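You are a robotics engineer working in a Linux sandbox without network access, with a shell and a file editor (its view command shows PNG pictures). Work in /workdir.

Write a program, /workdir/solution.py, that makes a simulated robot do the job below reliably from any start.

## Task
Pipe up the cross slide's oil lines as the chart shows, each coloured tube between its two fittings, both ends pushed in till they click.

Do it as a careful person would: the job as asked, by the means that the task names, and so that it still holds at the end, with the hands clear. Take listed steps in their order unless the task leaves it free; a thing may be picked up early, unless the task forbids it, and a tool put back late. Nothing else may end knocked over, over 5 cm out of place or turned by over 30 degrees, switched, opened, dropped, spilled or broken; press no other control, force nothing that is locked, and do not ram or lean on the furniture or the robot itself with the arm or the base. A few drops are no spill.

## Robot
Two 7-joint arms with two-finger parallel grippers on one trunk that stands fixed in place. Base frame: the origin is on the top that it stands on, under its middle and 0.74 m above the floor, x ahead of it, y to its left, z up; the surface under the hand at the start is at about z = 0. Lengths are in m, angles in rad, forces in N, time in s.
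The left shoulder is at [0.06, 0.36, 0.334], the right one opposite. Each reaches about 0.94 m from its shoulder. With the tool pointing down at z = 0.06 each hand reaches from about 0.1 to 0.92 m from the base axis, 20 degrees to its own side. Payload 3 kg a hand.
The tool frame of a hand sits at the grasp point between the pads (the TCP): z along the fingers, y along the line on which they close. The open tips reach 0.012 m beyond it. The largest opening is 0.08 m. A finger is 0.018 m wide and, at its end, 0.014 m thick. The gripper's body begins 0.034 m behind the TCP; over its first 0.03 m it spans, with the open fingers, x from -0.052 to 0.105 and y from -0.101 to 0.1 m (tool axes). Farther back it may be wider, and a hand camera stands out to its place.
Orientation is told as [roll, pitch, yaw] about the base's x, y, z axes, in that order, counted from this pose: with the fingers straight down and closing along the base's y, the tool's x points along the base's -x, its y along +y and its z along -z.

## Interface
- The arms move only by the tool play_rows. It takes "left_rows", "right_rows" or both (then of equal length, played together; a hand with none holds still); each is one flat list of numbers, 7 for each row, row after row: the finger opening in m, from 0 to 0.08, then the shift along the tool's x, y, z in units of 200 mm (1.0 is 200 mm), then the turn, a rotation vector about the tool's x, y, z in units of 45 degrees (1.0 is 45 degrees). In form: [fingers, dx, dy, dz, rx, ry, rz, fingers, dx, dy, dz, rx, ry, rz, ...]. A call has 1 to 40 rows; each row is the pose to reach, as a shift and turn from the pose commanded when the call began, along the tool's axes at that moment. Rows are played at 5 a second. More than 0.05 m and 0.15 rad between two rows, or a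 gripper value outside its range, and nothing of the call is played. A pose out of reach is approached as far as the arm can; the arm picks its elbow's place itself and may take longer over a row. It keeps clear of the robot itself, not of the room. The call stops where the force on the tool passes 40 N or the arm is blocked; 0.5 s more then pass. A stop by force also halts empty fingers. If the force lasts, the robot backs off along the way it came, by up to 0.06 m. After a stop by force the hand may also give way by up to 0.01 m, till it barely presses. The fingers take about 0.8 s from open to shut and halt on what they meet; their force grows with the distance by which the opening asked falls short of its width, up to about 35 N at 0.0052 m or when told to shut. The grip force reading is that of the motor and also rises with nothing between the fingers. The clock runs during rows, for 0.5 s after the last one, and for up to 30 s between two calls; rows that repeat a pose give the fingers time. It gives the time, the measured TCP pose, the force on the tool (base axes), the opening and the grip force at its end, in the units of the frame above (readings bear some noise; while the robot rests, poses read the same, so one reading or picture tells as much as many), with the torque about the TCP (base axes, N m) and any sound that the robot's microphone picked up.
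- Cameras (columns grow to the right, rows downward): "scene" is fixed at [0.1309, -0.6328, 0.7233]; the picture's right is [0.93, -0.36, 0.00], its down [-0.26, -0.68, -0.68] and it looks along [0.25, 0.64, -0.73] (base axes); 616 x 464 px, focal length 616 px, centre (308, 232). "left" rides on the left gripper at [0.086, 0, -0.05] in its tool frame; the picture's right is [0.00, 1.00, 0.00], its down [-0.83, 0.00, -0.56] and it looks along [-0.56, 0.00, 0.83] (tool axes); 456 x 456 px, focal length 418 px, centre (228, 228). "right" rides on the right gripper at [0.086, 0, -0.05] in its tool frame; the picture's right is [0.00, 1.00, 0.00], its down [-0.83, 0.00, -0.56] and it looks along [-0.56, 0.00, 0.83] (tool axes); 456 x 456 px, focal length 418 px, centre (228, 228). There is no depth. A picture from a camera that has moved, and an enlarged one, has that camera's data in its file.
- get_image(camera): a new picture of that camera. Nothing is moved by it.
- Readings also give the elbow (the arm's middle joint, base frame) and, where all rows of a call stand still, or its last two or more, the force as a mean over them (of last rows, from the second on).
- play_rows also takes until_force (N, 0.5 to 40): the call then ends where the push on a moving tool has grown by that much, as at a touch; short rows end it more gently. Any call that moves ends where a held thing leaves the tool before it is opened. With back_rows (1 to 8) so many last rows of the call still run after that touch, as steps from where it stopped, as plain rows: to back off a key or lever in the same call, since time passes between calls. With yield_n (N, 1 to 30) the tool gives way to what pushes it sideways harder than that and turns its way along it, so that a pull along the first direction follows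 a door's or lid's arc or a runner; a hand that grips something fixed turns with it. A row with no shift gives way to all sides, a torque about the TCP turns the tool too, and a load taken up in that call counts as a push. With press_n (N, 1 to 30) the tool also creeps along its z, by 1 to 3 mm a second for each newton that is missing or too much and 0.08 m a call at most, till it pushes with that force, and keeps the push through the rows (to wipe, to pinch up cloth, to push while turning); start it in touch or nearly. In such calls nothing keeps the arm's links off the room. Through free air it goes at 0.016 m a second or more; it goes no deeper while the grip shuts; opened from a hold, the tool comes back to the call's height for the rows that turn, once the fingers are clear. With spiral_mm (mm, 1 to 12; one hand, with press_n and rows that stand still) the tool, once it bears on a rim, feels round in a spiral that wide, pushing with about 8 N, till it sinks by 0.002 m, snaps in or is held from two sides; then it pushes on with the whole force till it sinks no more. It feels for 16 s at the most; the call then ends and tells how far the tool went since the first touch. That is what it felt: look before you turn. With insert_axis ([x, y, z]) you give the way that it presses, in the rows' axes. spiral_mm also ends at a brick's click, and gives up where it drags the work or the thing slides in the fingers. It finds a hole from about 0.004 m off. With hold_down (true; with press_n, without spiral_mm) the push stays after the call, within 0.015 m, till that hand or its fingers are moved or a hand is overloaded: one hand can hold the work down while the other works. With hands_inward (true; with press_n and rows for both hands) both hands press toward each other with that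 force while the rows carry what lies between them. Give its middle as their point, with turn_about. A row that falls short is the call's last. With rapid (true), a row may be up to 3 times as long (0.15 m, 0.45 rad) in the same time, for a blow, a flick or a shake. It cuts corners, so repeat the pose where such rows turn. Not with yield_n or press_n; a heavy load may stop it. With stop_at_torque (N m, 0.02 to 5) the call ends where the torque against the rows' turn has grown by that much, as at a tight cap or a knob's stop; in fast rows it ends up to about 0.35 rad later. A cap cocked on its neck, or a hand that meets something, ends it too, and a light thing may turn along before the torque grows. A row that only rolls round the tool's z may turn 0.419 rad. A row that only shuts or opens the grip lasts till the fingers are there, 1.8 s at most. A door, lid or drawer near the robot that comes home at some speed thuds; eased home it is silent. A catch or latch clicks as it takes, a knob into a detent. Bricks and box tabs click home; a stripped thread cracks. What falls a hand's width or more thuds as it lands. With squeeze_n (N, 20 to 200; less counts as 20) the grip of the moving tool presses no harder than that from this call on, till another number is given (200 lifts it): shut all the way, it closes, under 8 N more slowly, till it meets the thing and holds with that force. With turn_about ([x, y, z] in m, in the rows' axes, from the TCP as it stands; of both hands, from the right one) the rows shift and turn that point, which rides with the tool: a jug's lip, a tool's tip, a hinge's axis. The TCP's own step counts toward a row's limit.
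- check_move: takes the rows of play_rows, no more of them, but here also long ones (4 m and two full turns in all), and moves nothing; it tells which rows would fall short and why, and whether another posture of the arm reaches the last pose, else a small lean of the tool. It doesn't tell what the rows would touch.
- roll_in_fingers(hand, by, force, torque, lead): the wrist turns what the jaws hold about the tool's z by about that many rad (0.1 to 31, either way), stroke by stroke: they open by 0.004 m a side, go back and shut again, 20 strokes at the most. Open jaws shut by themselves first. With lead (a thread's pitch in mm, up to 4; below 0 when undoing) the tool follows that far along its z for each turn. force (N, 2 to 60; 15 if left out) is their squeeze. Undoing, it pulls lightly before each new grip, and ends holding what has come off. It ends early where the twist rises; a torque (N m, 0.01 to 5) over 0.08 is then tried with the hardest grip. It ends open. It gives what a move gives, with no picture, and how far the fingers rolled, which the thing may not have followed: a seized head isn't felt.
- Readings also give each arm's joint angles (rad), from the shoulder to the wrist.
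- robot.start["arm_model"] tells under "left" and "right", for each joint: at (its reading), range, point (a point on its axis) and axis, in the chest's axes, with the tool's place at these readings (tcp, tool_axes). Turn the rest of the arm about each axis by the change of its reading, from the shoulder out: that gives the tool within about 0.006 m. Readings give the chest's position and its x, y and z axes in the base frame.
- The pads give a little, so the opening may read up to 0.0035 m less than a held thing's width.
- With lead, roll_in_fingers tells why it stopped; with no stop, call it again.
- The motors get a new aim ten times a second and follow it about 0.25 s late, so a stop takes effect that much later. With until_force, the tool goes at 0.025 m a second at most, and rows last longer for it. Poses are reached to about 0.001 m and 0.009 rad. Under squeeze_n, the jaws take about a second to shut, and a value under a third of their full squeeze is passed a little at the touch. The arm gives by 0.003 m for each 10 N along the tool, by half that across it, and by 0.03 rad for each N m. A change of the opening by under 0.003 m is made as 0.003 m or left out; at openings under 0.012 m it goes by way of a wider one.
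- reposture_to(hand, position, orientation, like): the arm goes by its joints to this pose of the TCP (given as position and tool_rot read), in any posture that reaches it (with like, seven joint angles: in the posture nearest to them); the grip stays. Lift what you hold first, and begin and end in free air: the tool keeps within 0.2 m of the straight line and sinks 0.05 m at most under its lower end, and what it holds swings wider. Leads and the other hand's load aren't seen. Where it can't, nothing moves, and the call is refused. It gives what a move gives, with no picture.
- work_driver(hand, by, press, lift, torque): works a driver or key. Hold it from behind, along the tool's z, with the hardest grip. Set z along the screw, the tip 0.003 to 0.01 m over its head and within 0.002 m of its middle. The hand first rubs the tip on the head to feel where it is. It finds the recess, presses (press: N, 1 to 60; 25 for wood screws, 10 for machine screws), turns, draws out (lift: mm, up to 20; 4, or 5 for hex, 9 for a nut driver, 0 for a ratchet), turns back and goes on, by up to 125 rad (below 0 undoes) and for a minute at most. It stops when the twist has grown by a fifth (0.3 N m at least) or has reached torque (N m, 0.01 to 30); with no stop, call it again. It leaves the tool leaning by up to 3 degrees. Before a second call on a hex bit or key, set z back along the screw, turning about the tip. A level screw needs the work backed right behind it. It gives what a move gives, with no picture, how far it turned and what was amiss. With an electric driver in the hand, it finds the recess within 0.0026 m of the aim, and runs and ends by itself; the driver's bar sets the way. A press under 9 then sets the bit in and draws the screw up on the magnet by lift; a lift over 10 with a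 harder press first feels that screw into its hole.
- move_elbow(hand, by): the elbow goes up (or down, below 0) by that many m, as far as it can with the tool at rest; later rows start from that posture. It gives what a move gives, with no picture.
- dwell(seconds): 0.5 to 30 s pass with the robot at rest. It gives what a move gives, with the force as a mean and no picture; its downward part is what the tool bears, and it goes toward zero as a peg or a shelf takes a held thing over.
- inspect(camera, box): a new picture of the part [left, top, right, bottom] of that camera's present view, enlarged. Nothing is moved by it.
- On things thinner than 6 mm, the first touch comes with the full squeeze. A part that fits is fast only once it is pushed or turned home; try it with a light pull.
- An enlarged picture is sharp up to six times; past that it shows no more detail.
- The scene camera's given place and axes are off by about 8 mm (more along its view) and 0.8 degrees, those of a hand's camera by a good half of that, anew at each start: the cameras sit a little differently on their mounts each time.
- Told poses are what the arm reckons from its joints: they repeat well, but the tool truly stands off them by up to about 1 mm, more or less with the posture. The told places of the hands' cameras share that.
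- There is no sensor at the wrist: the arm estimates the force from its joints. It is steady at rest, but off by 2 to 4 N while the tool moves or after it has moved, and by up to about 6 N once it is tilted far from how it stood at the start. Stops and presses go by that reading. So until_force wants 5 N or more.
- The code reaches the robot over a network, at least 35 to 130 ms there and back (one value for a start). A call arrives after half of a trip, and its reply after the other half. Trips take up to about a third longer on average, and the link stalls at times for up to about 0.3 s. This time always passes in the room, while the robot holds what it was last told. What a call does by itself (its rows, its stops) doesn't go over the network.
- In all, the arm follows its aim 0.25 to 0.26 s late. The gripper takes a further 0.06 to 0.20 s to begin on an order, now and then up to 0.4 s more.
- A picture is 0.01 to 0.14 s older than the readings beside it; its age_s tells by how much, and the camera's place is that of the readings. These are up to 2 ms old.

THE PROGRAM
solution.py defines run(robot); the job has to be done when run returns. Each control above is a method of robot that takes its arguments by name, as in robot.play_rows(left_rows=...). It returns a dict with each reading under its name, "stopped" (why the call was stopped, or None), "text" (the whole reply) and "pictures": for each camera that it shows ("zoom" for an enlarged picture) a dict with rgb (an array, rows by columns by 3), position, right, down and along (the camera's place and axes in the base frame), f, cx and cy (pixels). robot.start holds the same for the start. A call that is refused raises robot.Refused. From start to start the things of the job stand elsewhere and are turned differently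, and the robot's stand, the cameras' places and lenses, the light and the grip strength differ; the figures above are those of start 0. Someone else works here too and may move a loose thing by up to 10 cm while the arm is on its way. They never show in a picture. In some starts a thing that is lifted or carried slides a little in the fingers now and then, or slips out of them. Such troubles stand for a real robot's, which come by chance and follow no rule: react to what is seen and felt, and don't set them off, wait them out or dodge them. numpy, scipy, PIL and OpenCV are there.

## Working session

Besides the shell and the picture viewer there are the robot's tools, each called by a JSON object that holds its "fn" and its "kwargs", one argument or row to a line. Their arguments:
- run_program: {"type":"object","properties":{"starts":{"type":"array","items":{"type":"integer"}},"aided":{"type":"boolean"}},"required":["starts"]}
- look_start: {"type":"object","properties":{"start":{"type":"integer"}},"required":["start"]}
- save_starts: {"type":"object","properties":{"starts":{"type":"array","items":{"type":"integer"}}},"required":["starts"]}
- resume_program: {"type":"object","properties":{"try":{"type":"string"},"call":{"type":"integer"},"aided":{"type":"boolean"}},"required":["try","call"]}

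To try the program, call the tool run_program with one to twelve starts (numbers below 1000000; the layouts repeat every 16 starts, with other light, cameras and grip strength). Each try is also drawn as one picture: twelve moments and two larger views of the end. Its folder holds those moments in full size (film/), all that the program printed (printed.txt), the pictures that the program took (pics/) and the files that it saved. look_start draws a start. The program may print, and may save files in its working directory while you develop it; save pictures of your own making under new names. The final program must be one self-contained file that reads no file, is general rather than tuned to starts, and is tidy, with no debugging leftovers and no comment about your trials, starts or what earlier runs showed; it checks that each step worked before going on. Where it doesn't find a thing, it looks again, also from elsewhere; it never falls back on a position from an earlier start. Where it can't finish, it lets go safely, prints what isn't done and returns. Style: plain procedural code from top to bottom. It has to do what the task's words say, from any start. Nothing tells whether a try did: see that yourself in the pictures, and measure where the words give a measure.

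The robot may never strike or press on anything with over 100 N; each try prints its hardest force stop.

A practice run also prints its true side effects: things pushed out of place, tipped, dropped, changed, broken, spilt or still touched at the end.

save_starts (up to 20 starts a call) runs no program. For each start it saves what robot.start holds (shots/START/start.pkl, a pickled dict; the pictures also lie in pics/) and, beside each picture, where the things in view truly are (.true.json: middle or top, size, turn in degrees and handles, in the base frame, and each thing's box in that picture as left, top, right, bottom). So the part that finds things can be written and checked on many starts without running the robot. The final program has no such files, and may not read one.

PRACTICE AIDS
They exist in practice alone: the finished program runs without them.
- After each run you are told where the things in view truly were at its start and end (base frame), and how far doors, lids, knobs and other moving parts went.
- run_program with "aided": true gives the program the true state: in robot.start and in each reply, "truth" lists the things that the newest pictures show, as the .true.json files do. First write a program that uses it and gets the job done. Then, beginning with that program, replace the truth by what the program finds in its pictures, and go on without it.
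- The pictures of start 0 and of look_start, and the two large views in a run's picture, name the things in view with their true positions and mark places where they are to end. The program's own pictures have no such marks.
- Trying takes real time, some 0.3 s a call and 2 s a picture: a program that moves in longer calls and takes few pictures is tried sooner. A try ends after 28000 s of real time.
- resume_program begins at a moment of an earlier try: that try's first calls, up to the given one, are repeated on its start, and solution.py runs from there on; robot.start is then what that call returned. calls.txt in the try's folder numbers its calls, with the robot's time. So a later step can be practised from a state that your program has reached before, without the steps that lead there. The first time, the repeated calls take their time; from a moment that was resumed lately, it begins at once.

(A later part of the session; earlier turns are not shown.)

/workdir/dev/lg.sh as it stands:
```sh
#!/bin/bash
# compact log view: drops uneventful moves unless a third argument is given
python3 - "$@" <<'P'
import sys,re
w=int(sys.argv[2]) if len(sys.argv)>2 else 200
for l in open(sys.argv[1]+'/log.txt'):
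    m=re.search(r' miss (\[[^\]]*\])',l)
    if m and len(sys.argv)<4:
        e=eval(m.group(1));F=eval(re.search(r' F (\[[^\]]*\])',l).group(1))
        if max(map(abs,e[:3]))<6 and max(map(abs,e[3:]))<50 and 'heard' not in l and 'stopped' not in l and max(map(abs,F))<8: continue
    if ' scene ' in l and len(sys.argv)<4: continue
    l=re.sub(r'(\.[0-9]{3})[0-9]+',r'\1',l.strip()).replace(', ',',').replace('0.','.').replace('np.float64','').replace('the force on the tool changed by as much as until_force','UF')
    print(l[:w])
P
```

{"fn": "run_program", "kwargs": {
  "starts": [0,2,3,5,6,9,10,11,12,13,14,15],
  "aided": true
}}

```text
start 0: the program ran to its end; ended at 1292 s after 610 calls; force stops 3, the hardest at 40 N; side effects: none; picture: runs/021_start0/film.png
truly, at the start (base frame, m): red oil tube middle [0.247, -0.193, 0.005]; red tube end middle [0.163, -0.126, 0.006], turned -120.0 degrees; red tube end middle [0.139, -0.17, 0.006], turned -120.0 degrees; yellow oil tube middle [0.295, 0.268, 0.006]; yellow tube end middle [0.227, 0.252, 0.009], turned -110.0 degrees; yellow tube end middle [0.192, 0.226, 0.006], turned -122.0 degrees; green oil tube middle [0.353, -0.232, 0.003]; green tube end middle [0.244, -0.24, 0.006], turned -72.0 degrees; green tube end middle [0.259, -0.288, 0.006], turned -72.0 degrees; white oil tube middle [0.368, 0.597, 0.003]; white tube end middle [0.262, 0.57, 0.006], turned -63.0 degrees; white tube end middle [0.285, 0.526, 0.006], turned -63.0 degrees; orange oil tube middle [0.295, 0.324, 0.003]; orange tube end middle [0.196, 0.371, 0.006], turned -102.0 degrees; orange tube end middle [0.186, 0.322, 0.006], turned -102.0 degrees; black oil tube middle [0.25, -0.069, 0.003]
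truly, at the end (base frame, m): red oil tube middle [0.327, 0.154, 0.068]; red tube end middle [0.377, 0.235, 0.05], turned 180.0 degrees; red tube end middle [0.269, 0.199, 0.044], turned -180.0 degrees; yellow oil tube middle [0.364, 0.092, 0.067]; yellow tube end middle [0.269, 0.16, 0.044], turned 57.0 degrees; yellow tube end middle [0.444, 0.087, 0.058], turned 153.0 degrees; green oil tube middle [0.347, 0.106, 0.068]; green tube end middle [0.381, 0.129, 0.058], turned -61.0 degrees; green tube end middle [0.269, 0.12, 0.044], turned -123.0 degrees; white oil tube middle [0.35, 0.115, 0.093]; white tube end middle [0.269, 0.08, 0.044], turned -122.0 degrees; white tube end middle [0.381, 0.045, 0.058], turned -1.0 degrees; orange oil tube middle [0.252, 0.023, 0.041]; orange tube end middle [0.301, -0.075, 0.01], turned -173.0 degrees; orange tube end middle [0.269, 0.04, 0.044], turned 26.0 degrees; black oil tube middle [0.157, -0.105, 0.006]
chart True y1-116 y1-154 y1+215 yWAY-228 yWAY+293 b5-309 b5-325 b5-346 b5-361 b5-383 b5-399 b5-405 b5-410 b5-448 b5-473 b5-496 b5-532 rOUT+599 rIN+664 o4-682 o4-694 o4-700 o4-711 o4-723 o4-728 o4-762 o4-802 o4-814 o4-951 o4-959 o4+1023 g2+1100 gGIB+1158 w3+1224 wNUT+1280 DONE 9

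start 2: the program ran to its end; ended at 1237 s after 600 calls; force stops 1, the hardest at 40 N; side effects: none; picture: runs/021_start2/film.png
truly, at the start (base frame, m): red oil tube middle [0.344, -0.187, 0.003]; red tube end middle [0.238, -0.162, 0.006], turned -90.0 degrees; red tube end middle [0.238, -0.212, 0.006], turned -90.0 degrees; yellow oil tube middle [0.306, 0.335, 0.006]; yellow tube end middle [0.201, 0.309, 0.006], turned 99.0 degrees; yellow tube end middle [0.238, 0.263, 0.007], turned 144.0 degrees; green oil tube middle [0.399, -0.34, 0.003]; green tube end middle [0.317, -0.269, 0.006], turned -118.0 degrees; green tube end middle [0.294, -0.313, 0.006], turned -118.0 degrees; white oil tube middle [0.29, 0.421, 0.003]; white tube end middle [0.212, 0.499, 0.006], turned -125.0 degrees; white tube end middle [0.188, 0.456, 0.006], turned -122.0 degrees; orange oil tube middle [0.392, 0.479, 0.003]; orange tube end middle [0.294, 0.528, 0.006], turned -104.0 degrees; orange tube end middle [0.282, 0.479, 0.006], turned -104.0 degrees; black oil tube middle [0.453, -0.089, 0.003]
truly, at the end (base frame, m): red oil tube middle [0.385, 0.261, 0.08]; red tube end middle [0.318, 0.249, 0.045], turned 61.0 degrees; red tube end middle [0.427, 0.285, 0.05], turned 1.0 degrees; yellow oil tube middle [0.389, 0.149, 0.056]; yellow tube end middle [0.319, 0.21, 0.044], turned -63.0 degrees; yellow tube end middle [0.494, 0.137, 0.058], turned 121.0 degrees; green oil tube middle [0.381, 0.231, 0.099]; green tube end middle [0.319, 0.17, 0.044], turned -122.0 degrees; green tube end middle [0.431, 0.179, 0.058], turned 35.0 degrees; white oil tube middle [0.399, 0.165, 0.068]; white tube end middle [0.319, 0.13, 0.044], turned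 -123.0 degrees; white tube end middle [0.431, 0.095, 0.058], turned -1.0 degrees; orange oil tube middle [0.412, 0.094, 0.092]; orange tube end middle [0.319, 0.09, 0.045], turned -122.0 degrees; orange tube end middle [0.431, 0.011, 0.058], turned 0.0 degrees; black oil tube middle [0.41, 0.1, 0.075]
chart True y1-116 y1-133 y1-145 y1-157 y1-187 y1+255 yWAY+313 b5+372 bSCREW+428 rOUT-451 rOUT-474 rOUT-500 rOUT-527 rOUT+598 rIN-651pop rIN-714pop rIN-754 rIN+814 o4+880 oSTOP+935 w3-974 w3+1041 wNUT+1096 g2+1166 gGIB+1224 DONE 12

start 3: the program ran to its end; ended at 1173 s after 565 calls; force stops 1, the hardest at 62 N; side effects: none; picture: runs/021_start3/film.png
truly, at the start (base frame, m): red oil tube middle [0.348, -0.144, 0.007]; red tube end middle [0.243, -0.152, 0.006], turned -73.0 degrees; red tube end middle [0.258, -0.2, 0.006], turned -73.0 degrees; yellow oil tube middle [0.319, 0.293, 0.003]; yellow tube end middle [0.212, 0.317, 0.006], turned -89.0 degrees; yellow tube end middle [0.213, 0.267, 0.006], turned -89.0 degrees; green oil tube middle [0.363, -0.409, 0.003]; green tube end middle [0.258, -0.378, 0.006], turned -94.0 degrees; green tube end middle [0.255, -0.428, 0.006], turned -94.0 degrees; white oil tube middle [0.495, 0.466, 0.003]; white tube end middle [0.387, 0.486, 0.006], turned -88.0 degrees; white tube end middle [0.389, 0.436, 0.006], turned -88.0 degrees; orange oil tube middle [0.537, 0.401, 0.003]; orange tube end middle [0.429, 0.387, 0.006], turned -70.0 degrees; orange tube end middle [0.446, 0.34, 0.006], turned -70.0 degrees; black oil tube middle [0.437, -0.219, 0.003]
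truly, at the end (base frame, m): red oil tube middle [0.334, 0.135, 0.025]; red tube end middle [0.35, 0.213, 0.008], turned -124.0 degrees; red tube end middle [0.23, 0.122, 0.008], turned 122.0 degrees; yellow oil tube middle [0.417, 0.092, 0.057]; yellow tube end middle [0.319, 0.11, 0.044], turned -95.0 degrees; yellow tube end middle [0.494, 0.036, 0.058], turned -121.0 degrees; green oil tube middle [0.386, 0.016, 0.095]; green tube end middle [0.431, 0.079, 0.058], turned 151.0 degrees; green tube end middle [0.319, 0.07, 0.045], turned -58.0 degrees; white oil tube middle [0.399, 0.065, 0.095]; white tube end middle [0.319, 0.03, 0.044], turned -123.0 degrees; white tube end middle [0.431, -0.005, 0.058], turned 0.0 degrees; orange oil tube middle [0.362, -0.082, 0.065]; orange tube end middle [0.431, -0.089, 0.058], turned -59.0 degrees; orange tube end middle [0.319, -0.01, 0.044], turned -123.0 degrees; black oil tube middle [0.413, 0.001, 0.078]
chart True b5+139 bSCREW+193 rOUT-219 rOUT-242 rOUT-265 rOUT-292 rOUT-325 rOUT+399 rIN+458 y1-500 y1+570 yWAY-589 yWAY-603 yWAY-627 yWAY-679pop yWAY+739 o4+804 oSTOP-816 oSTOP+883 g2-925 g2+992 gGIB+1044 w3+1106 wNUT+1160 DONE 11

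start 5: the program ran to its end; ended at 855 s after 421 calls; force stops 1, the hardest at 40 N; side effects: none; picture: runs/021_start5/film.png
truly, at the start (base frame, m): red oil tube middle [0.307, -0.16, 0.003]; red tube end middle [0.198, -0.157, 0.006], turned -78.0 degrees; red tube end middle [0.208, -0.206, 0.006], turned -78.0 degrees; yellow oil tube middle [0.327, 0.222, 0.003]; yellow tube end middle [0.226, 0.238, 0.006], turned -98.0 degrees; yellow tube end middle [0.219, 0.188, 0.006], turned -98.0 degrees; green oil tube middle [0.297, -0.234, 0.003]; green tube end middle [0.19, -0.265, 0.006], turned -55.0 degrees; green tube end middle [0.219, -0.306, 0.006], turned -55.0 degrees; white oil tube middle [0.495, 0.454, 0.003]; white tube end middle [0.386, 0.457, 0.006], turned -105.0 degrees; orange oil tube middle [0.372, 0.359, 0.003]; orange tube end middle [0.295, 0.437, 0.006], turned -122.0 degrees; orange tube end middle [0.269, 0.394, 0.006], turned -122.0 degrees; black oil tube middle [0.426, -0.141, 0.003]; black tube end middle [0.314, -0.119, 0.006], turned -68.0 degrees
truly, at the end (base frame, m): red oil tube middle [0.365, 0.138, 0.084]; red tube end middle [0.318, 0.151, 0.044], turned -166.0 degrees; red tube end middle [0.427, 0.185, 0.05], turned 0.0 degrees; yellow oil tube middle [0.402, 0.026, 0.083]; yellow tube end middle [0.494, 0.037, 0.058], turned 178.0 degrees; yellow tube end middle [0.319, 0.11, 0.044], turned -59.0 degrees; green oil tube middle [0.386, 0.017, 0.085]; green tube end middle [0.431, 0.079, 0.058], turned -153.0 degrees; green tube end middle [0.319, 0.07, 0.044], turned -57.0 degrees; white oil tube middle [0.394, -0.003, 0.089]; white tube end middle [0.431, -0.005, 0.058],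 turned -58.0 degrees; white tube end middle [0.319, 0.03, 0.044], turned -124.0 degrees; orange oil tube middle [0.413, -0.015, 0.071]; orange tube end middle [0.319, -0.01, 0.044], turned -123.0 degrees; orange tube end middle [0.43, -0.089, 0.059], turned 1.0 degrees; black oil tube middle [0.42, -0.003, 0.076]
chart True b5+138 bSCREW+190 y1+257 yWAY+310 rOUT+383 rIN+436 g2-470 g2+534 gGIB+588 o4+658 oSTOP+709 w3+770 wNUT-784 wNUT+843 DONE 12

start 6: the program ran to its end; ended at 1098 s after 520 calls; force stops 1, the hardest at 41 N; side effects: none; picture: runs/021_start6/film.png
truly, at the start (base frame, m): red oil tube middle [0.308, -0.135, 0.003]; red tube end middle [0.198, -0.122, 0.006], turned -79.0 degrees; red tube end middle [0.207, -0.171, 0.006], turned -79.0 degrees; yellow oil tube middle [0.432, 0.252, 0.003]; yellow tube end middle [0.347, 0.271, 0.006], turned -107.0 degrees; yellow tube end middle [0.324, 0.245, 0.006], turned -118.0 degrees; green oil tube middle [0.355, -0.359, 0.003]; green tube end middle [0.246, -0.367, 0.006], turned -73.0 degrees; green tube end middle [0.261, -0.415, 0.006], turned -73.0 degrees; white oil tube middle [0.371, 0.429, 0.003]; white tube end middle [0.281, 0.474, 0.006], turned -117.0 degrees; white tube end middle [0.259, 0.43, 0.006], turned -117.0 degrees; orange oil tube middle [0.543, 0.358, 0.003]; orange tube end middle [0.441, 0.397, 0.006], turned -98.0 degrees; orange tube end middle [0.434, 0.348, 0.006], turned -98.0 degrees; black oil tube middle [0.519, -0.174, 0.003]
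truly, at the end (base frame, m): red oil tube middle [0.363, 0.11, 0.058]; red tube end middle [0.427, 0.185, 0.05], turned 179.0 degrees; red tube end middle [0.318, 0.15, 0.045], turned 179.0 degrees; yellow oil tube middle [0.424, 0.124, 0.096]; yellow tube end middle [0.494, 0.037, 0.058], turned 179.0 degrees; yellow tube end middle [0.319, 0.11, 0.044], turned -62.0 degrees; green oil tube middle [0.387, 0.021, 0.072]; green tube end middle [0.431, 0.079, 0.058], turned 120.0 degrees; green tube end middle [0.319, 0.07, 0.044], turned -58.0 degrees; white oil tube middle [0.393, 0.066, 0.093]; white tube end middle [0.319, 0.03, 0.044], turned -123.0 degrees; white tube end middle [0.431, -0.005, 0.058], turned 0.0 degrees; orange oil tube middle [0.369, -0.079, 0.052]; orange tube end middle [0.431, -0.088, 0.059], turned -60.0 degrees; orange tube end middle [0.319, -0.01, 0.044], turned -123.0 degrees; black oil tube middle [0.402, -0.09, 0.06]
chart True rOUT+142 rIN+202 y1-324 y1+386 yWAY+442 b5+521 bSCREW-533 bSCREW+596 o4-613 o4-628 o4-639 o4-670 o4+731 oSTOP-743 oSTOP+803 g2-845 g2+914 gGIB+971 w3+1035 wNUT+1085 DONE 12

start 9: the program ran to its end; ended at 1509 s after 664 calls; force stops 0; side effects: none; picture: runs/021_start9/film.png
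truly, at the start (base frame, m): red oil tube middle [0.325, -0.285, 0.003]; red tube end middle [0.22, -0.258, 0.006], turned -91.0 degrees; red tube end middle [0.219, -0.308, 0.006], turned -91.0 degrees; yellow oil tube middle [0.464, 0.252, 0.003]; yellow tube end middle [0.38, 0.321, 0.006], turned -116.0 degrees; yellow tube end middle [0.357, 0.276, 0.006], turned -116.0 degrees; green oil tube middle [0.437, -0.318, 0.003]; green tube end middle [0.33, -0.341, 0.006], turned -71.0 degrees; green tube end middle [0.35, -0.385, 0.006], turned -65.0 degrees; white oil tube middle [0.45, 0.469, 0.003]; white tube end middle [0.34, 0.47, 0.006], turned -77.0 degrees; white tube end middle [0.352, 0.421, 0.006], turned -77.0 degrees; orange oil tube middle [0.309, 0.315, 0.003]; orange tube end middle [0.214, 0.291, 0.006], turned -80.0 degrees; orange tube end middle [0.223, 0.241, 0.006], turned -80.0 degrees; black oil tube middle [0.415, -0.193, 0.003]
truly, at the end (base frame, m): red oil tube middle [0.382, 0.182, 0.027]; red tube end middle [0.391, 0.024, 0.05], turned 10.0 degrees; red tube end middle [0.457, 0.241, 0.009], turned 149.0 degrees; yellow oil tube middle [0.353, 0.047, 0.066]; yellow tube end middle [0.444, 0.037, 0.058], turned -29.0 degrees; yellow tube end middle [0.269, 0.11, 0.044], turned -125.0 degrees; green oil tube middle [0.434, -0.319, 0.003]; green tube end middle [0.325, -0.339, 0.006], turned -68.0 degrees; green tube end middle [0.35, -0.388, 0.006], turned -66.0 degrees; white oil tube middle [0.354, -0.064, 0.064]; white tube end middle [0.269, 0.03, 0.044], turned -122.0 degrees; white tube end middle [0.318, -0.178, 0.007], turned -92.0 degrees; orange oil tube middle [0.365, -0.008, 0.072]; orange tube end middle [0.381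, -0.089, 0.058], turned -179.0 degrees; orange tube end middle [0.269, -0.01, 0.044], turned 87.0 degrees; black oil tube middle [0.361, -0.091, 0.061]
chart True o4-121 o4+197 oSTOP+257 y1+318 yWAY-331 yWAY+398 b5+480 bSCREW-492 bSCREW-528 bSCREW-544 bSCREW+605 rOUT-646 rOUT+712 rIN-789pop rIN-836 rIN-869 rIN-981pop rOUT-1045 rOUT-1101 rOUT-1155 rOUT-1211 rOUT-1266 rOUT-1320 w3+1395 wNUT-1502 DONE 7

start 10: the program ran to its end; ended at 910 s after 428 calls; force stops 0; side effects: none; picture: runs/021_start10/film.png
truly, at the start (base frame, m): red oil tube middle [0.462, -0.258, 0.003]; red tube end middle [0.353, -0.249, 0.006], turned -81.0 degrees; red tube end middle [0.361, -0.298, 0.006], turned -81.0 degrees; yellow oil tube middle [0.427, 0.253, 0.003]; yellow tube end middle [0.367, 0.217, 0.006], turned -98.0 degrees; yellow tube end middle [0.361, 0.168, 0.006], turned -98.0 degrees; green oil tube middle [0.416, -0.326, 0.003]; green tube end middle [0.305, -0.345, 0.006], turned -57.0 degrees; green tube end middle [0.332, -0.387, 0.006], turned -57.0 degrees; white oil tube middle [0.354, 0.413, 0.003]; white tube end middle [0.245, 0.416, 0.006], turned -79.0 degrees; white tube end middle [0.255, 0.367, 0.006], turned -79.0 degrees; orange oil tube middle [0.481, 0.389, 0.003]; orange tube end middle [0.377, 0.423, 0.006], turned -95.0 degrees; orange tube end middle [0.373, 0.373, 0.006], turned -95.0 degrees; black oil tube middle [0.409, -0.146, 0.003]
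truly, at the end (base frame, m): red oil tube middle [0.369, 0.105, 0.064]; red tube end middle [0.427, 0.185, 0.05], turned 178.0 degrees; red tube end middle [0.319, 0.15, 0.044], turned 180.0 degrees; yellow oil tube middle [0.402, 0.043, 0.056]; yellow tube end middle [0.319, 0.11, 0.044], turned -123.0 degrees; green oil tube middle [0.39, 0.016, 0.093]; green tube end middle [0.43, 0.079, 0.058], turned 179.0 degrees; green tube end middle [0.319, 0.07, 0.044], turned -58.0 degrees; white oil tube middle [0.405, 0.066, 0.077]; white tube end middle [0.319, 0.03, 0.044], turned -4.0 degrees; orange oil tube middle [0.414, -0.002, 0.091]; black oil tube middle [0.421, 0.002, 0.081]; parts board middle [0.405, 0.785, 0.014], turned -90.0 degrees
chart True y1+137 yWAY+195 b5+262 bSCREW+316 rOUT+396 rIN+454 w3-490 w3+559 wNUT+610 o4+677 oSTOP+732 g2+798 gGIB+898 DONE 12

start 11: the program ran to its end; ended at 988 s after 470 calls; force stops 0; side effects: none; picture: runs/021_start11/film.png
truly, at the start (base frame, m): red oil tube middle [0.51, -0.26, 0.003]; red tube end middle [0.435, -0.179, 0.006], turned -94.0 degrees; red tube end middle [0.431, -0.229, 0.006], turned -94.0 degrees; yellow oil tube middle [0.3, 0.183, 0.011]; yellow tube end middle [0.23, 0.264, 0.006], turned -126.0 degrees; yellow tube end middle [0.2, 0.224, 0.006], turned -126.0 degrees; green oil tube middle [0.454, -0.385, 0.003]; green tube end middle [0.366, -0.321, 0.006], turned -113.0 degrees; green tube end middle [0.346, -0.367, 0.006], turned -113.0 degrees; white oil tube middle [0.355, 0.398, 0.003]; white tube end middle [0.267, 0.463, 0.006], turned -114.0 degrees; white tube end middle [0.247, 0.417, 0.006], turned -114.0 degrees; orange oil tube middle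 [0.475, 0.285, 0.003]; orange tube end middle [0.373, 0.323, 0.006], turned -97.0 degrees; orange tube end middle [0.367, 0.273, 0.006], turned -97.0 degrees; black oil tube middle [0.308, -0.182, 0.003]
truly, at the end (base frame, m): red oil tube middle [0.357, 0.207, 0.055]; red tube end middle [0.318, 0.15, 0.044], turned -29.0 degrees; red tube end middle [0.427, 0.185, 0.05], turned 180.0 degrees; yellow oil tube middle [0.419, 0.1, 0.066]; yellow tube end middle [0.493, 0.037, 0.058], turned 60.0 degrees; yellow tube end middle [0.319, 0.11, 0.044], turned 127.0 degrees; green oil tube middle [0.374, 0.131, 0.092]; green tube end middle [0.319, 0.07, 0.044], turned -123.0 degrees; green tube end middle [0.431, 0.08, 0.058], turned 1.0 degrees; white oil tube middle [0.4, 0.062, 0.069]; white tube end middle [0.319, 0.03, 0.044], turned -122.0 degrees; white tube end middle [0.431, -0.005, 0.058], turned 59.0 degrees; orange oil tube middle [0.374, -0.073, 0.052]; orange tube end middle [0.431, -0.089, 0.058], turned -33.0 degrees; orange tube end middle [0.319, -0.01, 0.044], turned -156.0 degrees; black oil tube middle [0.411, 0.002, 0.083]
chart True y1-109 y1-120 y1+190 yWAY+283 o4+346 oSTOP-358 oSTOP+416 b5+483 bSCREW+535 rOUT+604 rIN+658 w3-695 w3+759 wNUT+820 g2+887 gGIB+976 DONE 12

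start 12: the program ran to its end; ended at 1027 s after 497 calls; force stops 0; side effects: none; picture: runs/021_start12/film.png
truly, at the start (base frame, m): red oil tube middle [0.437, -0.232, 0.003]; red tube end middle [0.358, -0.156, 0.006], turned -120.0 degrees; red tube end middle [0.333, -0.2, 0.006], turned -120.0 degrees; yellow oil tube middle [0.386, 0.393, 0.003]; yellow tube end middle [0.277, 0.361, 0.006], turned -63.0 degrees; yellow tube end middle [0.31, 0.322, 0.006], turned -66.0 degrees; green oil tube middle [0.301, -0.257, 0.003]; green tube end middle [0.192, -0.269, 0.006], turned -68.0 degrees; green tube end middle [0.211, -0.315, 0.006], turned -68.0 degrees; white oil tube middle [0.294, 0.51, 0.003]; white tube end middle [0.208, 0.557, 0.006], turned -123.0 degrees; white tube end middle [0.18, 0.516, 0.006], turned -123.0 degrees; orange oil tube middle [0.4, 0.436, 0.004]; orange tube end middle [0.302, 0.48, 0.006], turned -102.0 degrees; orange tube end middle [0.292, 0.445, 0.006], turned -104.0 degrees; black oil tube middle [0.469, -0.084, 0.003]
truly, at the end (base frame, m): red oil tube middle [0.372, 0.204, 0.071]; red tube end middle [0.427, 0.285, 0.05], turned 180.0 degrees; red tube end middle [0.319, 0.25, 0.044], turned -152.0 degrees; yellow oil tube middle [0.423, 0.217, 0.08]; yellow tube end middle [0.319, 0.21, 0.044], turned -123.0 degrees; yellow tube end middle [0.494, 0.137, 0.058], turned 0.0 degrees; green oil tube middle [0.363, 0.131, 0.135]; green tube end middle [0.431, 0.178, 0.058], turned -177.0 degrees; green tube end middle [0.319, 0.17, 0.044], turned -124.0 degrees; white oil tube middle [0.389, 0.167, 0.091]; white tube end middle [0.319, 0.13, 0.044], turned -123.0 degrees; white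 tube end middle [0.431, 0.095, 0.058], turned 33.0 degrees; orange oil tube middle [0.362, 0.02, 0.064]; orange tube end middle [0.431, 0.012, 0.058], turned -58.0 degrees; orange tube end middle [0.319, 0.09, 0.044], turned -123.0 degrees; black oil tube middle [0.415, 0.102, 0.085]
chart True y1-108 y1+169 yWAY+225 b5+284 bSCREW+355 o4+421 oSTOP-433 oSTOP+494 rOUT+552 rIN-591 rIN-623 rIN+680 w3-723 w3+792 wNUT+848 g2-883 g2+954 gGIB+1014 DONE 12

start 13: the program ran to its end; ended at 1062 s after 493 calls; force stops 0; side effects: none; picture: runs/021_start13/film.png
truly, at the start (base frame, m): red oil tube middle [0.458, -0.256, 0.004]; red tube end middle [0.35, -0.232, 0.006], turned -91.0 degrees; red tube end middle [0.355, -0.285, 0.006], turned -87.0 degrees; yellow oil tube middle [0.298, 0.284, 0.003]; yellow tube end middle [0.189, 0.288, 0.006], turned -79.0 degrees; yellow tube end middle [0.199, 0.239, 0.006], turned -79.0 degrees; green oil tube middle [0.407, -0.32, 0.003]; green tube end middle [0.304, -0.356, 0.006], turned -58.0 degrees; green tube end middle [0.331, -0.398, 0.006], turned -58.0 degrees; white oil tube middle [0.456, 0.497, 0.003]; white tube end middle [0.348, 0.491, 0.006], turned -74.0 degrees; white tube end middle [0.362, 0.443, 0.006], turned -74.0 degrees; orange oil tube middle [0.307, 0.372, 0.003]; orange tube end middle [0.207, 0.415, 0.006], turned -100.0 degrees; orange tube end middle [0.198, 0.366, 0.006], turned -100.0 degrees; black oil tube middle [0.24, -0.146, 0.003]
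truly, at the end (base frame, m): red oil tube middle [0.323, 0.103, 0.078]; red tube end middle [0.377, 0.185, 0.05], turned 179.0 degrees; red tube end middle [0.269, 0.15, 0.044], turned -143.0 degrees; yellow oil tube middle [0.336, 0.041, 0.076]; yellow tube end middle [0.444, 0.037, 0.058], turned -3.0 degrees; yellow tube end middle [0.269, 0.11, 0.044], turned 27.0 degrees; green oil tube middle [0.338, 0.015, 0.08]; green tube end middle [0.381, 0.078, 0.058], turned -179.0 degrees; green tube end middle [0.269, 0.07, 0.044], turned -58.0 degrees; white oil tube middle [0.323, -0.031, 0.078]; white tube end middle [0.381, -0.005, 0.058], turned -59.0 degrees; white tube end middle [0.269, 0.03, 0.044], turned -122.0 degrees; orange oil tube middle [0.364, -0.008, 0.083]; orange tube end middle [0.269, -0.01, 0.048], turned -125.0 degrees; orange tube end middle [0.38, -0.089, 0.058], turned 0.0 degrees; black oil tube middle [0.363, 0.001, 0.069]
chart True b5+143 bSCREW+214 y1-248 y1-260 y1-319 y1+383 yWAY+439 rOUT+512 rIN-548 rIN+614 o4-649 o4+732 oSTOP+784 g2+858 gGIB+912 w3+976 wNUT-989 wNUT+1049 DONE 12

start 14: the program ran to its end; ended at 961 s after 465 calls; force stops 0; side effects: none; picture: runs/021_start14/film.png
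truly, at the start (base frame, m): red oil tube middle [0.518, -0.14, 0.003]; red tube end middle [0.427, -0.08, 0.006], turned -110.0 degrees; red tube end middle [0.41, -0.127, 0.006], turned -110.0 degrees; yellow oil tube middle [0.365, 0.397, 0.003]; yellow tube end middle [0.255, 0.421, 0.006], turned -88.0 degrees; yellow tube end middle [0.263, 0.369, 0.006], turned -96.0 degrees; white oil tube middle [0.483, 0.606, 0.003]; white tube end middle [0.377, 0.58, 0.006], turned -63.0 degrees; white tube end middle [0.4, 0.535, 0.006], turned -63.0 degrees; orange oil tube middle [0.439, 0.4, 0.004]; orange tube end middle [0.336, 0.443, 0.007], turned -108.0 degrees; orange tube end middle [0.332, 0.393, 0.006], turned -99.0 degrees; black oil tube middle [0.37, -0.06, 0.003]; oil line chart middle [0.649, 0.111, 0.133], turned -84.0 degrees
truly, at the end (base frame, m): red oil tube middle [0.378, 0.202, 0.077]; red tube end middle [0.427, 0.285, 0.05], turned -180.0 degrees; red tube end middle [0.318, 0.25, 0.044], turned -150.0 degrees; yellow oil tube middle [0.427, 0.211, 0.084]; yellow tube end middle [0.494, 0.137, 0.058], turned 120.0 degrees; yellow tube end middle [0.319, 0.21, 0.044], turned 58.0 degrees; green oil tube middle [0.378, 0.233, 0.094]; green tube end middle [0.319, 0.17, 0.044], turned -108.0 degrees; green tube end middle [0.431, 0.179, 0.058], turned -1.0 degrees; white oil tube middle [0.397, 0.1, 0.072]; white tube end middle [0.431, 0.095, 0.058], turned -60.0 degrees; white tube end middle [0.319, 0.13, 0.044], turned -123.0 degrees; orange oil tube middle [0.371, 0.026, 0.06]; orange tube end middle [0.431, 0.011, 0.058], turned -58.0 degrees; orange tube end middle [0.319, 0.09, 0.044], turned -123.0 degrees; black oil tube middle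 [0.419, 0.101, 0.074]
chart True b5+139 bSCREW+190 o4+249 oSTOP-265 oSTOP+324 y1-360 y1+427 yWAY+489 rOUT+548 rIN-575 rIN+638 g2-685 g2+760 gGIB+815 w3+874 wNUT-886 wNUT+948 DONE 12

start 15: the program ran to its end; ended at 1169 s after 565 calls; force stops 0; side effects: none; picture: runs/021_start15/film.png
truly, at the start (base frame, m): red oil tube middle [0.305, -0.152, 0.004]; red tube end middle [0.198, -0.128, 0.006], turned -90.0 degrees; red tube end middle [0.201, -0.178, 0.006], turned -88.0 degrees; yellow oil tube middle [0.474, 0.363, 0.003]; yellow tube end middle [0.386, 0.426, 0.006], turned -115.0 degrees; yellow tube end middle [0.365, 0.381, 0.006], turned -115.0 degrees; green oil tube middle [0.327, -0.208, 0.004]; green tube end middle [0.221, -0.222, 0.006], turned -70.0 degrees; green tube end middle [0.233, -0.268, 0.006], turned -68.0 degrees; white oil tube middle [0.477, 0.515, 0.003]; white tube end middle [0.4, 0.592, 0.006], turned -122.0 degrees; white tube end middle [0.374, 0.549, 0.006], turned -122.0 degrees; orange oil tube middle [0.335, 0.317, 0.006]; orange tube end middle [0.252, 0.383, 0.006], turned -118.0 degrees; orange tube end middle [0.229, 0.338, 0.006], turned -118.0 degrees; black oil tube middle [0.465, -0.068, 0.003]
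truly, at the end (base frame, m): red oil tube middle [0.392, 0.263, 0.089]; red tube end middle [0.427, 0.285, 0.05], turned 59.0 degrees; red tube end middle [0.318, 0.25, 0.047], turned 0.0 degrees; yellow oil tube middle [0.423, 0.217, 0.078]; yellow tube end middle [0.319, 0.21, 0.044], turned -123.0 degrees; yellow tube end middle [0.494, 0.137, 0.059], turned 0.0 degrees; green oil tube middle [0.373, 0.151, 0.071]; green tube end middle [0.319, 0.17, 0.044], turned 15.0 degrees; green tube end middle [0.431, 0.179, 0.058], turned 31.0 degrees; white oil tube middle [0.4, 0.165, 0.088]; white tube end middle [0.319, 0.13, 0.044], turned -121.0 degrees; white tube end middle [0.431, 0.095, 0.058], turned 0.0 degrees; orange oil tube middle [0.359, 0.091, 0.079]; orange tube end middle [0.32, 0.09, 0.044], turned 35.0 degrees; orange tube end middle [0.431, 0.011, 0.058], turned 31.0 degrees; black oil tube middle [0.411, 0.098, 0.072]
chart True b5+138 bSCREW+214 o4-249 o4+310 oSTOP+368 y1+436 yWAY+516 rOUT-575 rOUT-586 rOUT+666 rIN+719 g2-739 g2+803 gGIB-852pop gGIB-878 gGIB-929pop gGIB-969 gGIB+1024 w3+1087 wNUT+1157 DONE 12
```

```bash
cd /workdir/runs; grep -h "empty" 021_start0/log.txt; echo; ../dev/lg.sh 021_start13 220 all | awk '/===== orange 4/{n++} n>=2' | grep -v "fingers .026\|repostured" | grep -v " miss \[[-0-9],.*\] w [.0-9]*$" | grep "PRESS\|scene\|heard\|=====\|CHECK\|stopped" | cut -c1-210| head -40; echo; ../dev/lg.sh 021_start15 220 all | awk '/===== red IN/{p=1} p' | grep "PRESS\|scene\|heard\|=====\|CHECK" | cut -c1-330 | head -40
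```

```text
[3 8] empty 0.0

[296 649] ===== orange 4
[315 697] scene hang [[.381,-.277,.322],[.398,-.333,.029]] [.381,-.276,.334,.996]
[317 702] scene laid [[.269,-.01,.141],[.385,-.286,.011]] [.268,-.009,.154,1.003]
[321 707] right to [.268,-.01,.062,1.0,.0] miss [0,1,4,5,-1,0] q [.78,.22,.22,2.68,-.19,.25,.16] F [.1,-.5,1.9] w .011 stopped in row 6 (right hand): the force on the tool changed by as much as was asked; the
[322 715] PRESS 4 .3 ['the right : [-.001,.000,-.003]'] [-1.4,.8,4.8] .011
[327 724] right to [.268,-.01,.062,1.0,.0] miss [-1,0,4,0,3,0] q [.78,.22,.21,2.68,-.18,.25,.17] F [-.6,-.9,2.4] w .011 stopped in row 6 (right hand): the force on the tool changed by as much as was asked; the
[328 727] PRESS 4 -.4 ['the right : [.000,.000,-.007]','heard: snap'] [-.1,.6,.2] .011
[332 732] scene seated [[.269,-.011,.048],[.353,-.231,.008]] [.268,-.009,.196,.998]
[332 732] ===== orange STOP
[353 776] left to [.380,-.089,.076,.0,.0] miss [0,0,5,0,0,2] q [.58,.47,.35,2.2,-.32,.53,1.17] F [-2.6,1.7,1.6] w .011 stopped in row 6 (left hand): the force on the tool changed by as much as was asked; the c
[354 780] PRESS STOP .7 ['the left : [.000,.000,-.007]','heard: snap'] [.3,.1,1.9] .011
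[358 784] scene seated [[.269,-.01,.048],[.38,-.089,.058]] [.380,-.089,.211,-.0]
[364 792] CHECK {'5': [1.0,.81,.57],'SCREW': [.85,.4,.41],'1': [1.0,1.0,1.0],'WAY': [1.0,.5,.91],'OUT': [.97,.96,1.0],'IN': [.61,.56,.96],'4': [1.0,1.0,1.0],'STOP': [1.0,1.0,1.0]}
[364 792] ===== green 2
[384 839] scene hang [[.356,.363,.027],[.342,.347,.321]] [.342,.345,.335,-1.002]
[386 844] scene laid [[.322,.311,.006],[.269,.071,.142]] [.269,.070,.155,-1.0]
[390 849] left to [.269,.07,.062,-1.0,.0] miss [0,-1,3,0,0,0] q [.7,.14,.21,2.84,-.16,.17,.07] F [-1.0,1.3,3.4] w .011 stopped in row 7 (left hand): the force on the tool changed by as much as was asked; the c
[391 854] PRESS 2 -.6 ['the left : [.000,-.000,-.007]','heard: snap'] [.6,-.8,1.5] .011
[395 858] scene seated [[.307,.304,.008],[.269,.071,.044]] [.268,.069,.198,-1.002]
[395 858] ===== green GIB
[416 904] right to [.381,.078,.076,.0,.0] miss [-1,1,5,0,2,0] q [.57,.45,.35,2.23,-.31,.51,1.16] F [-.4,-2.0,2.4] w .011 stopped in row 7 (right hand): the force on the tool changed by as much as was asked; the
[417 907] PRESS GIB .5 ['the right : [-.000,.000,-.007]','heard: snap'] [-.9,.8,2.7] .011
[421 912] scene seated [[.381,.079,.058],[.269,.07,.044]] [.380,.078,.212,-.002]
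[421 912] ===== white 3
[441 957] scene hang [[.367,-.29,.031],[.343,-.246,.324]] [.342,-.246,.336,.999]
[443 962] scene laid [[.36,-.203,.006],[.269,.03,.144]] [.268,.029,.155,.999]
[448 972] PRESS 3 -2.0 ['the right : [-.000,-.000,-.007]','heard: snap'] [-.7,-.2,.3] .011
[452 976] scene seated [[.363,-.204,.006],[.269,.03,.044]] [.268,.030,.196,.998]
[452 976] ===== white NUT
[458 989] ===== white NUT
[480 1040] left to [.380,-.005,.076,.0,.0] miss [-1,0,3,0,-2,-4] q [.23,.38,.56,2.42,-.48,.44,1.19] F [-.8,1.5,2.4] w .011 stopped in row 6 (left hand): the force on the tool changed by as much as was asked; th
[481 1044] PRESS NUT -.6 ['the left : [.0,.000,-.007]','heard: snap'] [-.4,.5,.3] .011
[485 1049] scene seated [[.381,-.005,.058],[.269,.03,.044]] [.380,-.005,.210,.001]
[491 1056] CHECK {'5': [1.0,.8,.56],'SCREW': [.77,.67,.43],'1': [1.0,1.0,1.0],'WAY': [1.0,1.0,.55],'OUT': [.98,.95,1.0],'IN': [.61,.6,.98],'4': [1.0,1.0,1.0],'STOP': [1.0,1.0,1.0],'2': [.85,.4,.97],'GIB': [.89,

[303 666] ===== red IN
[325 714] PRESS IN -.6 ['the right : [-.001,-.000,-.009]','heard: snap'] [-1.7,-.3,.0] .010
[329 719] scene seated [[.427,.285,.05],[.318,.25,.047]] [.318,.250,.197,.0]
[335 726] CHECK {'5': [1.0,.02,.64],'SCREW': [1.0,1.0,1.0],'4': [1.0,.96,1.0],'STOP': [.99,1.0,1.0],'1': [1.0,1.0,1.0],'WAY': [1.0,1.0,.99],'OUT': [.94,1.0,1.0],'IN': [.11,.78,1.0]}
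[335 726] ===== green 2
[342 739] ===== green 2
[362 786] scene hang [[.199,-.088,.324],[.173,-.047,.029]] [.199,-.088,.336,.272]
[364 790] scene laid [[.32,.171,.143],[.204,.025,.006]] [.320,.170,.156,.272]
[369 799] PRESS 2 -2.6 ['the left : [-.000,-.000,-.007]','heard: snap'] [-.7,-.7,-.1] .010
[373 803] scene seated [[.319,.17,.044],[.273,.135,.01]] [.319,.170,.196,.264]
[373 803] ===== green GIB
[386 826] left to [.319,.170,.096,.269,.0] miss [0,1,0,-4,0,-2] q [-.58,-.22,1.41,2.92,.74,.34,.38] F [.2,1.0,-2.9] w .010  ['heard: pop']
[389 834] scene hang [[.2,-.089,.323],[.178,-.107,.02]] [.199,-.089,.336,.27]
[391 838] scene laid [[.319,.17,.142],[.247,-.015,.006]] [.319,.170,.155,.269]
[396 847] PRESS 2 -2.2 ['the left : [-.000,-.000,-.006]','heard: snap'] [-.3,-.6,.5] .010
[400 852] scene seated [[.32,.17,.044],[.262,.038,.006]] [.319,.170,.197,.267]
[406 859] CHECK {'5': [.32,.7,.44],'SCREW': [.96,1.0,1.0],'4': [1.0,.99,.97],'STOP': [1.0,1.0,.99],'1': [1.0,1.0,1.0],'WAY': [1.0,1.0,.85],'OUT': [1.0,.98,1.0],'IN': [.53,.79,1.0],'2': [.9,.82,.92]}
[406 859] ===== green GIB
[416 878] ===== green GIB
[429 902] left to [.319,.170,.096,.269,.0] miss [0,0,0,-2,5,0] q [-.67,-.71,1.62,2.85,1.29,.75,.04] F [-.7,1.1,-2.4] w .010  ['heard: pop']
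[432 911] scene hang [[.2,-.089,.324],[.174,-.095,.02]] [.199,-.089,.336,.273]
[434 915] scene laid [[.32,.171,.144],[.242,-.008,.006]] [.320,.170,.156,.273]
[439 924] PRESS 2 -3.5 ['the left : [-.000,-.000,-.005]','heard: snap'] [.5,-.7,-.1] .010
[443 929] scene seated [[.32,.17,.044],[.254,.039,.006]] [.32,.169,.196,.262]
[449 936] CHECK {'5': [.23,.76,.48],'SCREW': [.97,1.0,1.0],'4': [1.0,1.0,.98],'STOP': [1.0,1.0,.99],'1': [1.0,1.0,1.0],'WAY': [1.0,1.0,.85],'OUT': [1.0,.99,1.0],'IN': [.47,.8,1.0],'2': [.96,.84,.94]}
[449 936] ===== green GIB
[466 969] scene put [[.32,.17,.044],[.214,-.022,.01]] [.210,-.019,.154,1.049]
[466 969] ===== green GIB
[489 1020] PRESS GIB 1.0 ['the left : [-.000,-.000,-.007]','heard: snap'] [.1,-.9,1.9] .012
[493 1024] scene seated [[.32,.17,.044],[.431,.179,.058]] [.431,.178,.212,.003]
[493 1024] ===== white 3
[513 1069] scene hang [[.35,-.15,.323],[.356,-.203,.03]] [.349,-.149,.336,.999]
[515 1073] scene laid [[.32,.131,.143],[.353,-.129,.007]] [.319,.131,.156,.999]
[520 1082] PRESS 3 -.3 ['the right : [-.000,-.000,-.007]','heard: snap'] [-1.2,-.6,.7] .010
[524 1087] scene seated [[.319,.13,.044],[.339,-.132,.006]] [.319,.130,.197,1.005]
[524 1087] ===== white NUT
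[547 1141] PRESS NUT -2.0 ['the left : [-.001,-.001,-.004]'] [-1.1,-1.7,2.2] .010
[553 1153] PRESS NUT -1.3 ['the left : [-.000,-.000,-.007]','heard: snap'] [-.7,-1.1,-.8] .010
[557 1157] scene seated [[.319,.13,.044],[.431,.095,.058]] [.431,.093,.208,-.001]
[563 1164] CHECK {'5': [1.0,.68,.48],'SCREW': [.98,1.0,1.0],'4': [1.0,1.0,.95],'STOP': [1.0,1.0,1.0],'1': [1.0,1.0,1.0],'WAY': [.72,1.0,.98],'OUT': [1.0,.99,1.0],'IN': [.51,.83,1.0],'2': [.86,.99,1.0],'GIB': [1.0,1.0,1.0
```

```bash
cd /workdir/runs; grep -H "passed 40\|force on the tool pass\|blocked\|stops so far" 021*/log.txt | sed 's/021_start//; s/.log.txt//' | sed -E 's/(\.[0-9]{3})[0-9]+/\1/g' | cut -c1-300 | head -30
```

```text
0:[60 138] left to [0.127, 0.089, 0.014, -0.628, 0.35] miss [0, -1, 1, -1, -4, -2] q [0.55, 0.32, 0.6, 2.86, -0.03, 0.31, 0.55] F [-2.1, -1.6, 1.3] w 0.026 stopped in row 6 (left hand): the force on the tool passed its limit at 40 N (the readings ['stops so far: 1, the hardest at 40 N']
0:[62 142] left to [0.127, 0.089, 0.124, -0.628, 0.35] miss [0, 0, 0, 0, -1, 1] q [0.42, -0.3, 0.91, 2.88, 0.6, 0.84, 0.15] F [-0.2, -0.8, -1.5] w 0.001  ['stops so far: 1, the hardest at 40 N']
0:[63 146] left to [0.224, -0.107, 0.062, -1.117, 0.0] miss [1, 0, 0, 3, -2, -2] q [0.44, 0.52, 0.71, 2.35, -0.74, 0.5, 0.64] F [-1.5, -0.7, 0.1] w 0.001  ['stops so far: 1, the hardest at 40 N']
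0:[64 147] left to [0.224, -0.107, 0.037, -1.117, 0.0] miss [0, 0, 0, 2, -2, -2] q [0.49, 0.57, 0.64, 2.33, -0.81, 0.46, 0.69] F [-0.4, 0.9, -1.2] w 0.001  ['stops so far: 1, the hardest at 40 N']
0:[65 149] left to [0.224, -0.107, 0.022, -1.117, 0.0] miss [0, -1, 1, -7, -1, -2] q [0.53, 0.61, 0.6, 2.31, -0.85, 0.44, 0.7] F [-1.2, 1.7, 0.2] w 0.001  ['stops so far: 1, the hardest at 40 N']
0:[67 152] left to [0.224, -0.108, 0.048, -1.124, 0.005] miss [0, 1, 0, 0, 0, 0] q [0.48, 0.55, 0.66, 2.34, -0.77, 0.48, 0.66] F [-2.3, 1.0, -0.8] w 0.025  ['stops so far: 1, the hardest at 40 N']
0:[68 154] left to [0.224, -0.108, 0.163, -1.124, 0.005] miss [0, 0, 0, 0, -2, 0] q [0.16, 0.26, 1.05, 2.39, -0.38, 0.66, 0.38] F [-2.3, 0.4, -1.2] w 0.025  ['stops so far: 1, the hardest at 40 N']
0:[70 157] left to [0.268, -0.109, 0.360, 0.0, 0.598] miss [1, 0, -1, 0, 1, -3] q [-0.17, 0.18, 1.2, 1.93, 0.35, 1.47, 0.96] F [-3.4, 0.4, -3.0] w 0.08  ['stops so far: 1, the hardest at 40 N']
0:[72 161] left to [0.211, 0.063, 0.156, 0.0, 0.598] miss [-1, 0, 0, 5, 8, 3] q [-0.29, -0.21, 1.2, 2.66, 0.72, 1.14, 0.36] F [-2.9, -1.8, -0.6] w 0.08  ['stops so far: 1, the hardest at 40 N']
0:[75 167] left to [0.163, 0.073, 0.031, -1.151, 0.0] miss [0, 0, 0, -2, -4, 5] q [-1.03, -0.32, 2.57, 2.83, 1.31, 0.17, -0.9] F [-1.5, 0.5, 0.5] w 0.025  ['stops so far: 1, the hardest at 40 N']
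0:[76 169] left to [0.163, 0.073, 0.013, -1.151, 0.0] miss [0, 0, 0, -2, 4, -2] q [-0.92, -0.45, 2.49, 2.76, 1.52, 0.27, -1.05] F [-1.3, 1.9, 0.9] w 0.025  ['stops so far: 1, the hardest at 40 N']
0:[78 173] left to [0.167, 0.062, 0.123, -1.151, 0.0] miss [-1, 0, 0, 0, -2, 4] q [0.26, -0.42, 1.21, 2.93, 0.85, 0.52, -0.5] F [-1.2, 0.3, -2.6] w 0.012  ['stops so far: 1, the hardest at 40 N']
0:[79 177] left to [0.240, 0.006, 0.484, -1.570, -0.820] miss [2, 2, 0, 1, 2, 0] q [0.62, -0.92, 0.26, 2.66, 0.96, 0.92, -1.16] F [-1.0, -1.5, -0.3] w 0.012  ['stops so far: 1, the hardest at 40 N']
0:[80 181] right to [0.289, -0.062, 0.532, 0.0, 0.0] miss [-1, 0, 1, -5, 6, 0] q [0.39, -0.93, 0.16, 2.55, 0.96, 1.18, 0.28] F [-0.6, 0.3, 0.7] w 0.04  ['stops so far: 1, the hardest at 40 N']
0:[81 184] right to [0.239, -0.016, 0.494, 0.0, 0.0] miss [1, 0, -1, 6, -8, -4] q [0.47, -0.99, 0.32, 2.66, 1.08, 1.03, 0.33] F [1.1, -1.1, -0.7] w 0.04  ['stops so far: 1, the hardest at 40 N']
0:[85 189] left to [0.240, 0.086, 0.515, -1.570, -0.820] miss [-1, -1, 1, -1, 0, 1] q [0.57, -1.12, 0.09, 2.68, 0.8, 1.14, -1.13] F [-3.6, 0.0, -0.8] w 0.026  ['stops so far: 1, the hardest at 40 N']
0:[86 193] left to [0.4, 0.58, 0.38, 0.0, 0.598] miss [-1, 0, 0, 7, 4, -2] q [-0.41, -0.12, -0.03, 2.06, -0.25, 1.75, -0.41] F [-1.9, -1.6, -0.4] w 0.08  ['stops so far: 1, the hardest at 40 N']
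0:[87 197] right to [0.172, -0.097, 0.336, 1.0, 0.0] miss [0, 0, -1, -2, -2, 4] q [0.65, -0.97, 0.45, 2.79, 0.39, 1.29, -0.2] F [0.0, -1.0, 2.3] w 0.011  ['stops so far: 1, the hardest at 40 N']
0:[89 202] right to [0.269, 0.160, 0.156, 1.0, 0.0] miss [0, 0, 0, 5, 2, 0] q [0.46, 0.4, 0.73, 2.16, -0.4, 0.72, 0.46] F [-1.3, -1.6, 1.6] w 0.011  ['stops so far: 1, the hardest at 40 N']
0:[91 203] right to [0.269, 0.160, 0.166, 1.0, 0.0] miss [0, 0, 1, -4, 0, 0] q [0.45, 0.37, 0.75, 2.16, -0.38, 0.74, 0.45] F [-0.3, -2.3, -1.1] w 0.011  ['stops so far: 1, the hardest at 40 N']
0:[92 205] right to [0.269, 0.160, 0.073, 1.0, 0.0] miss [-1, 1, 0, -4, 0, 0] q [0.56, 0.58, 0.6, 2.14, -0.59, 0.59, 0.59] F [0.3, -1.2, 1.8] w 0.011  ['stops so far: 1, the hardest at 40 N']
0:[94 207] right to [0.269, 0.160, 0.062, 1.0, 0.0] miss [-1, -1, 3, 5, 4, 0] q [0.57, 0.6, 0.59, 2.13, -0.6, 0.58, 0.59] F [-2.3, -3.3, 1.9] w 0.011 stopped in row 7 (right hand): the force on the tool changed by as much as was asked; the  ['stops so far: 1, the hardest at 40 N']
0:[95 211] PRESS 1 -0.9 ['the right : [-0.000, -0.000, -0.008]', 'heard: snap', 'stops so far: 1, the hardest at 40 N'] [-0.7, -0.6, -0.0] 0.011
0:[97 213] right to [0.269, 0.160, 0.080, 1.002, -0.005] miss [0, -1, 0, 0, 0, 0] q [0.56, 0.56, 0.61, 2.15, -0.57, 0.59, 0.58] F [-1.0, -1.9, -1.7] w 0.026  ['stops so far: 1, the hardest at 40 N']
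0:[98 215] right to [0.269, 0.160, 0.195, 1.002, -0.005] miss [-1, 0, 0, 0, 0, 0] q [0.41, 0.3, 0.79, 2.16, -0.31, 0.78, 0.4] F [0.9, -2.3, -1.4] w 0.026  ['stops so far: 1, the hardest at 40 N']
0:[100 219] right to [0.242, -0.070, 0.360, 0.0, 0.598] miss [0, 1, 0, 0, -6, 2] q [0.16, -0.46, 0.53, 2.38, 0.55, 1.69, 0.51] F [-1.2, 0.9, 2.0] w 0.079  ['stops so far: 1, the hardest at 40 N']
0:[102 223] right to [0.4, -0.58, 0.38, 0.0, 0.598] miss [1, 0, 0, 0, 4, 0] q [-0.25, -0.12, -0.18, 2.05, -0.26, 1.76, -0.4] F [0.7, 2.4, 1.2] w 0.079  ['stops so far: 1, the hardest at 40 N']
0:[103 228] left to [0.258, -0.112, 0.156, 0.0, 0.598] miss [1, 0, 0, 3, 2, -1] q [0.31, 0.43, 0.74, 2.13, 0.27, 1.01, 0.87] F [-1.7, -0.4, -0.8] w 0.08  ['stops so far: 1, the hardest at 40 N']
0:[106 230] left to [0.258, -0.112, 0.360, 0.0, 0.598] miss [0, 0, 1, 4, -1, -2] q [0.22, 0.08, 0.79, 1.94, 0.44, 1.49, 0.91] F [-3.1, -0.4, -2.4] w 0.08  ['stops so far: 1, the hardest at 40 N']
0:[108 236] left to [0.4, 0.58, 0.38, 0.0, 0.598] miss [3, -1, 1, -1, 1, 2] q [-0.34, -0.12, -0.09, 2.05, -0.25, 1.76, -0.41] F [-4.1, -0.8, -2.2] w 0.08  ['stops so far: 1, the hardest at 40 N']
```

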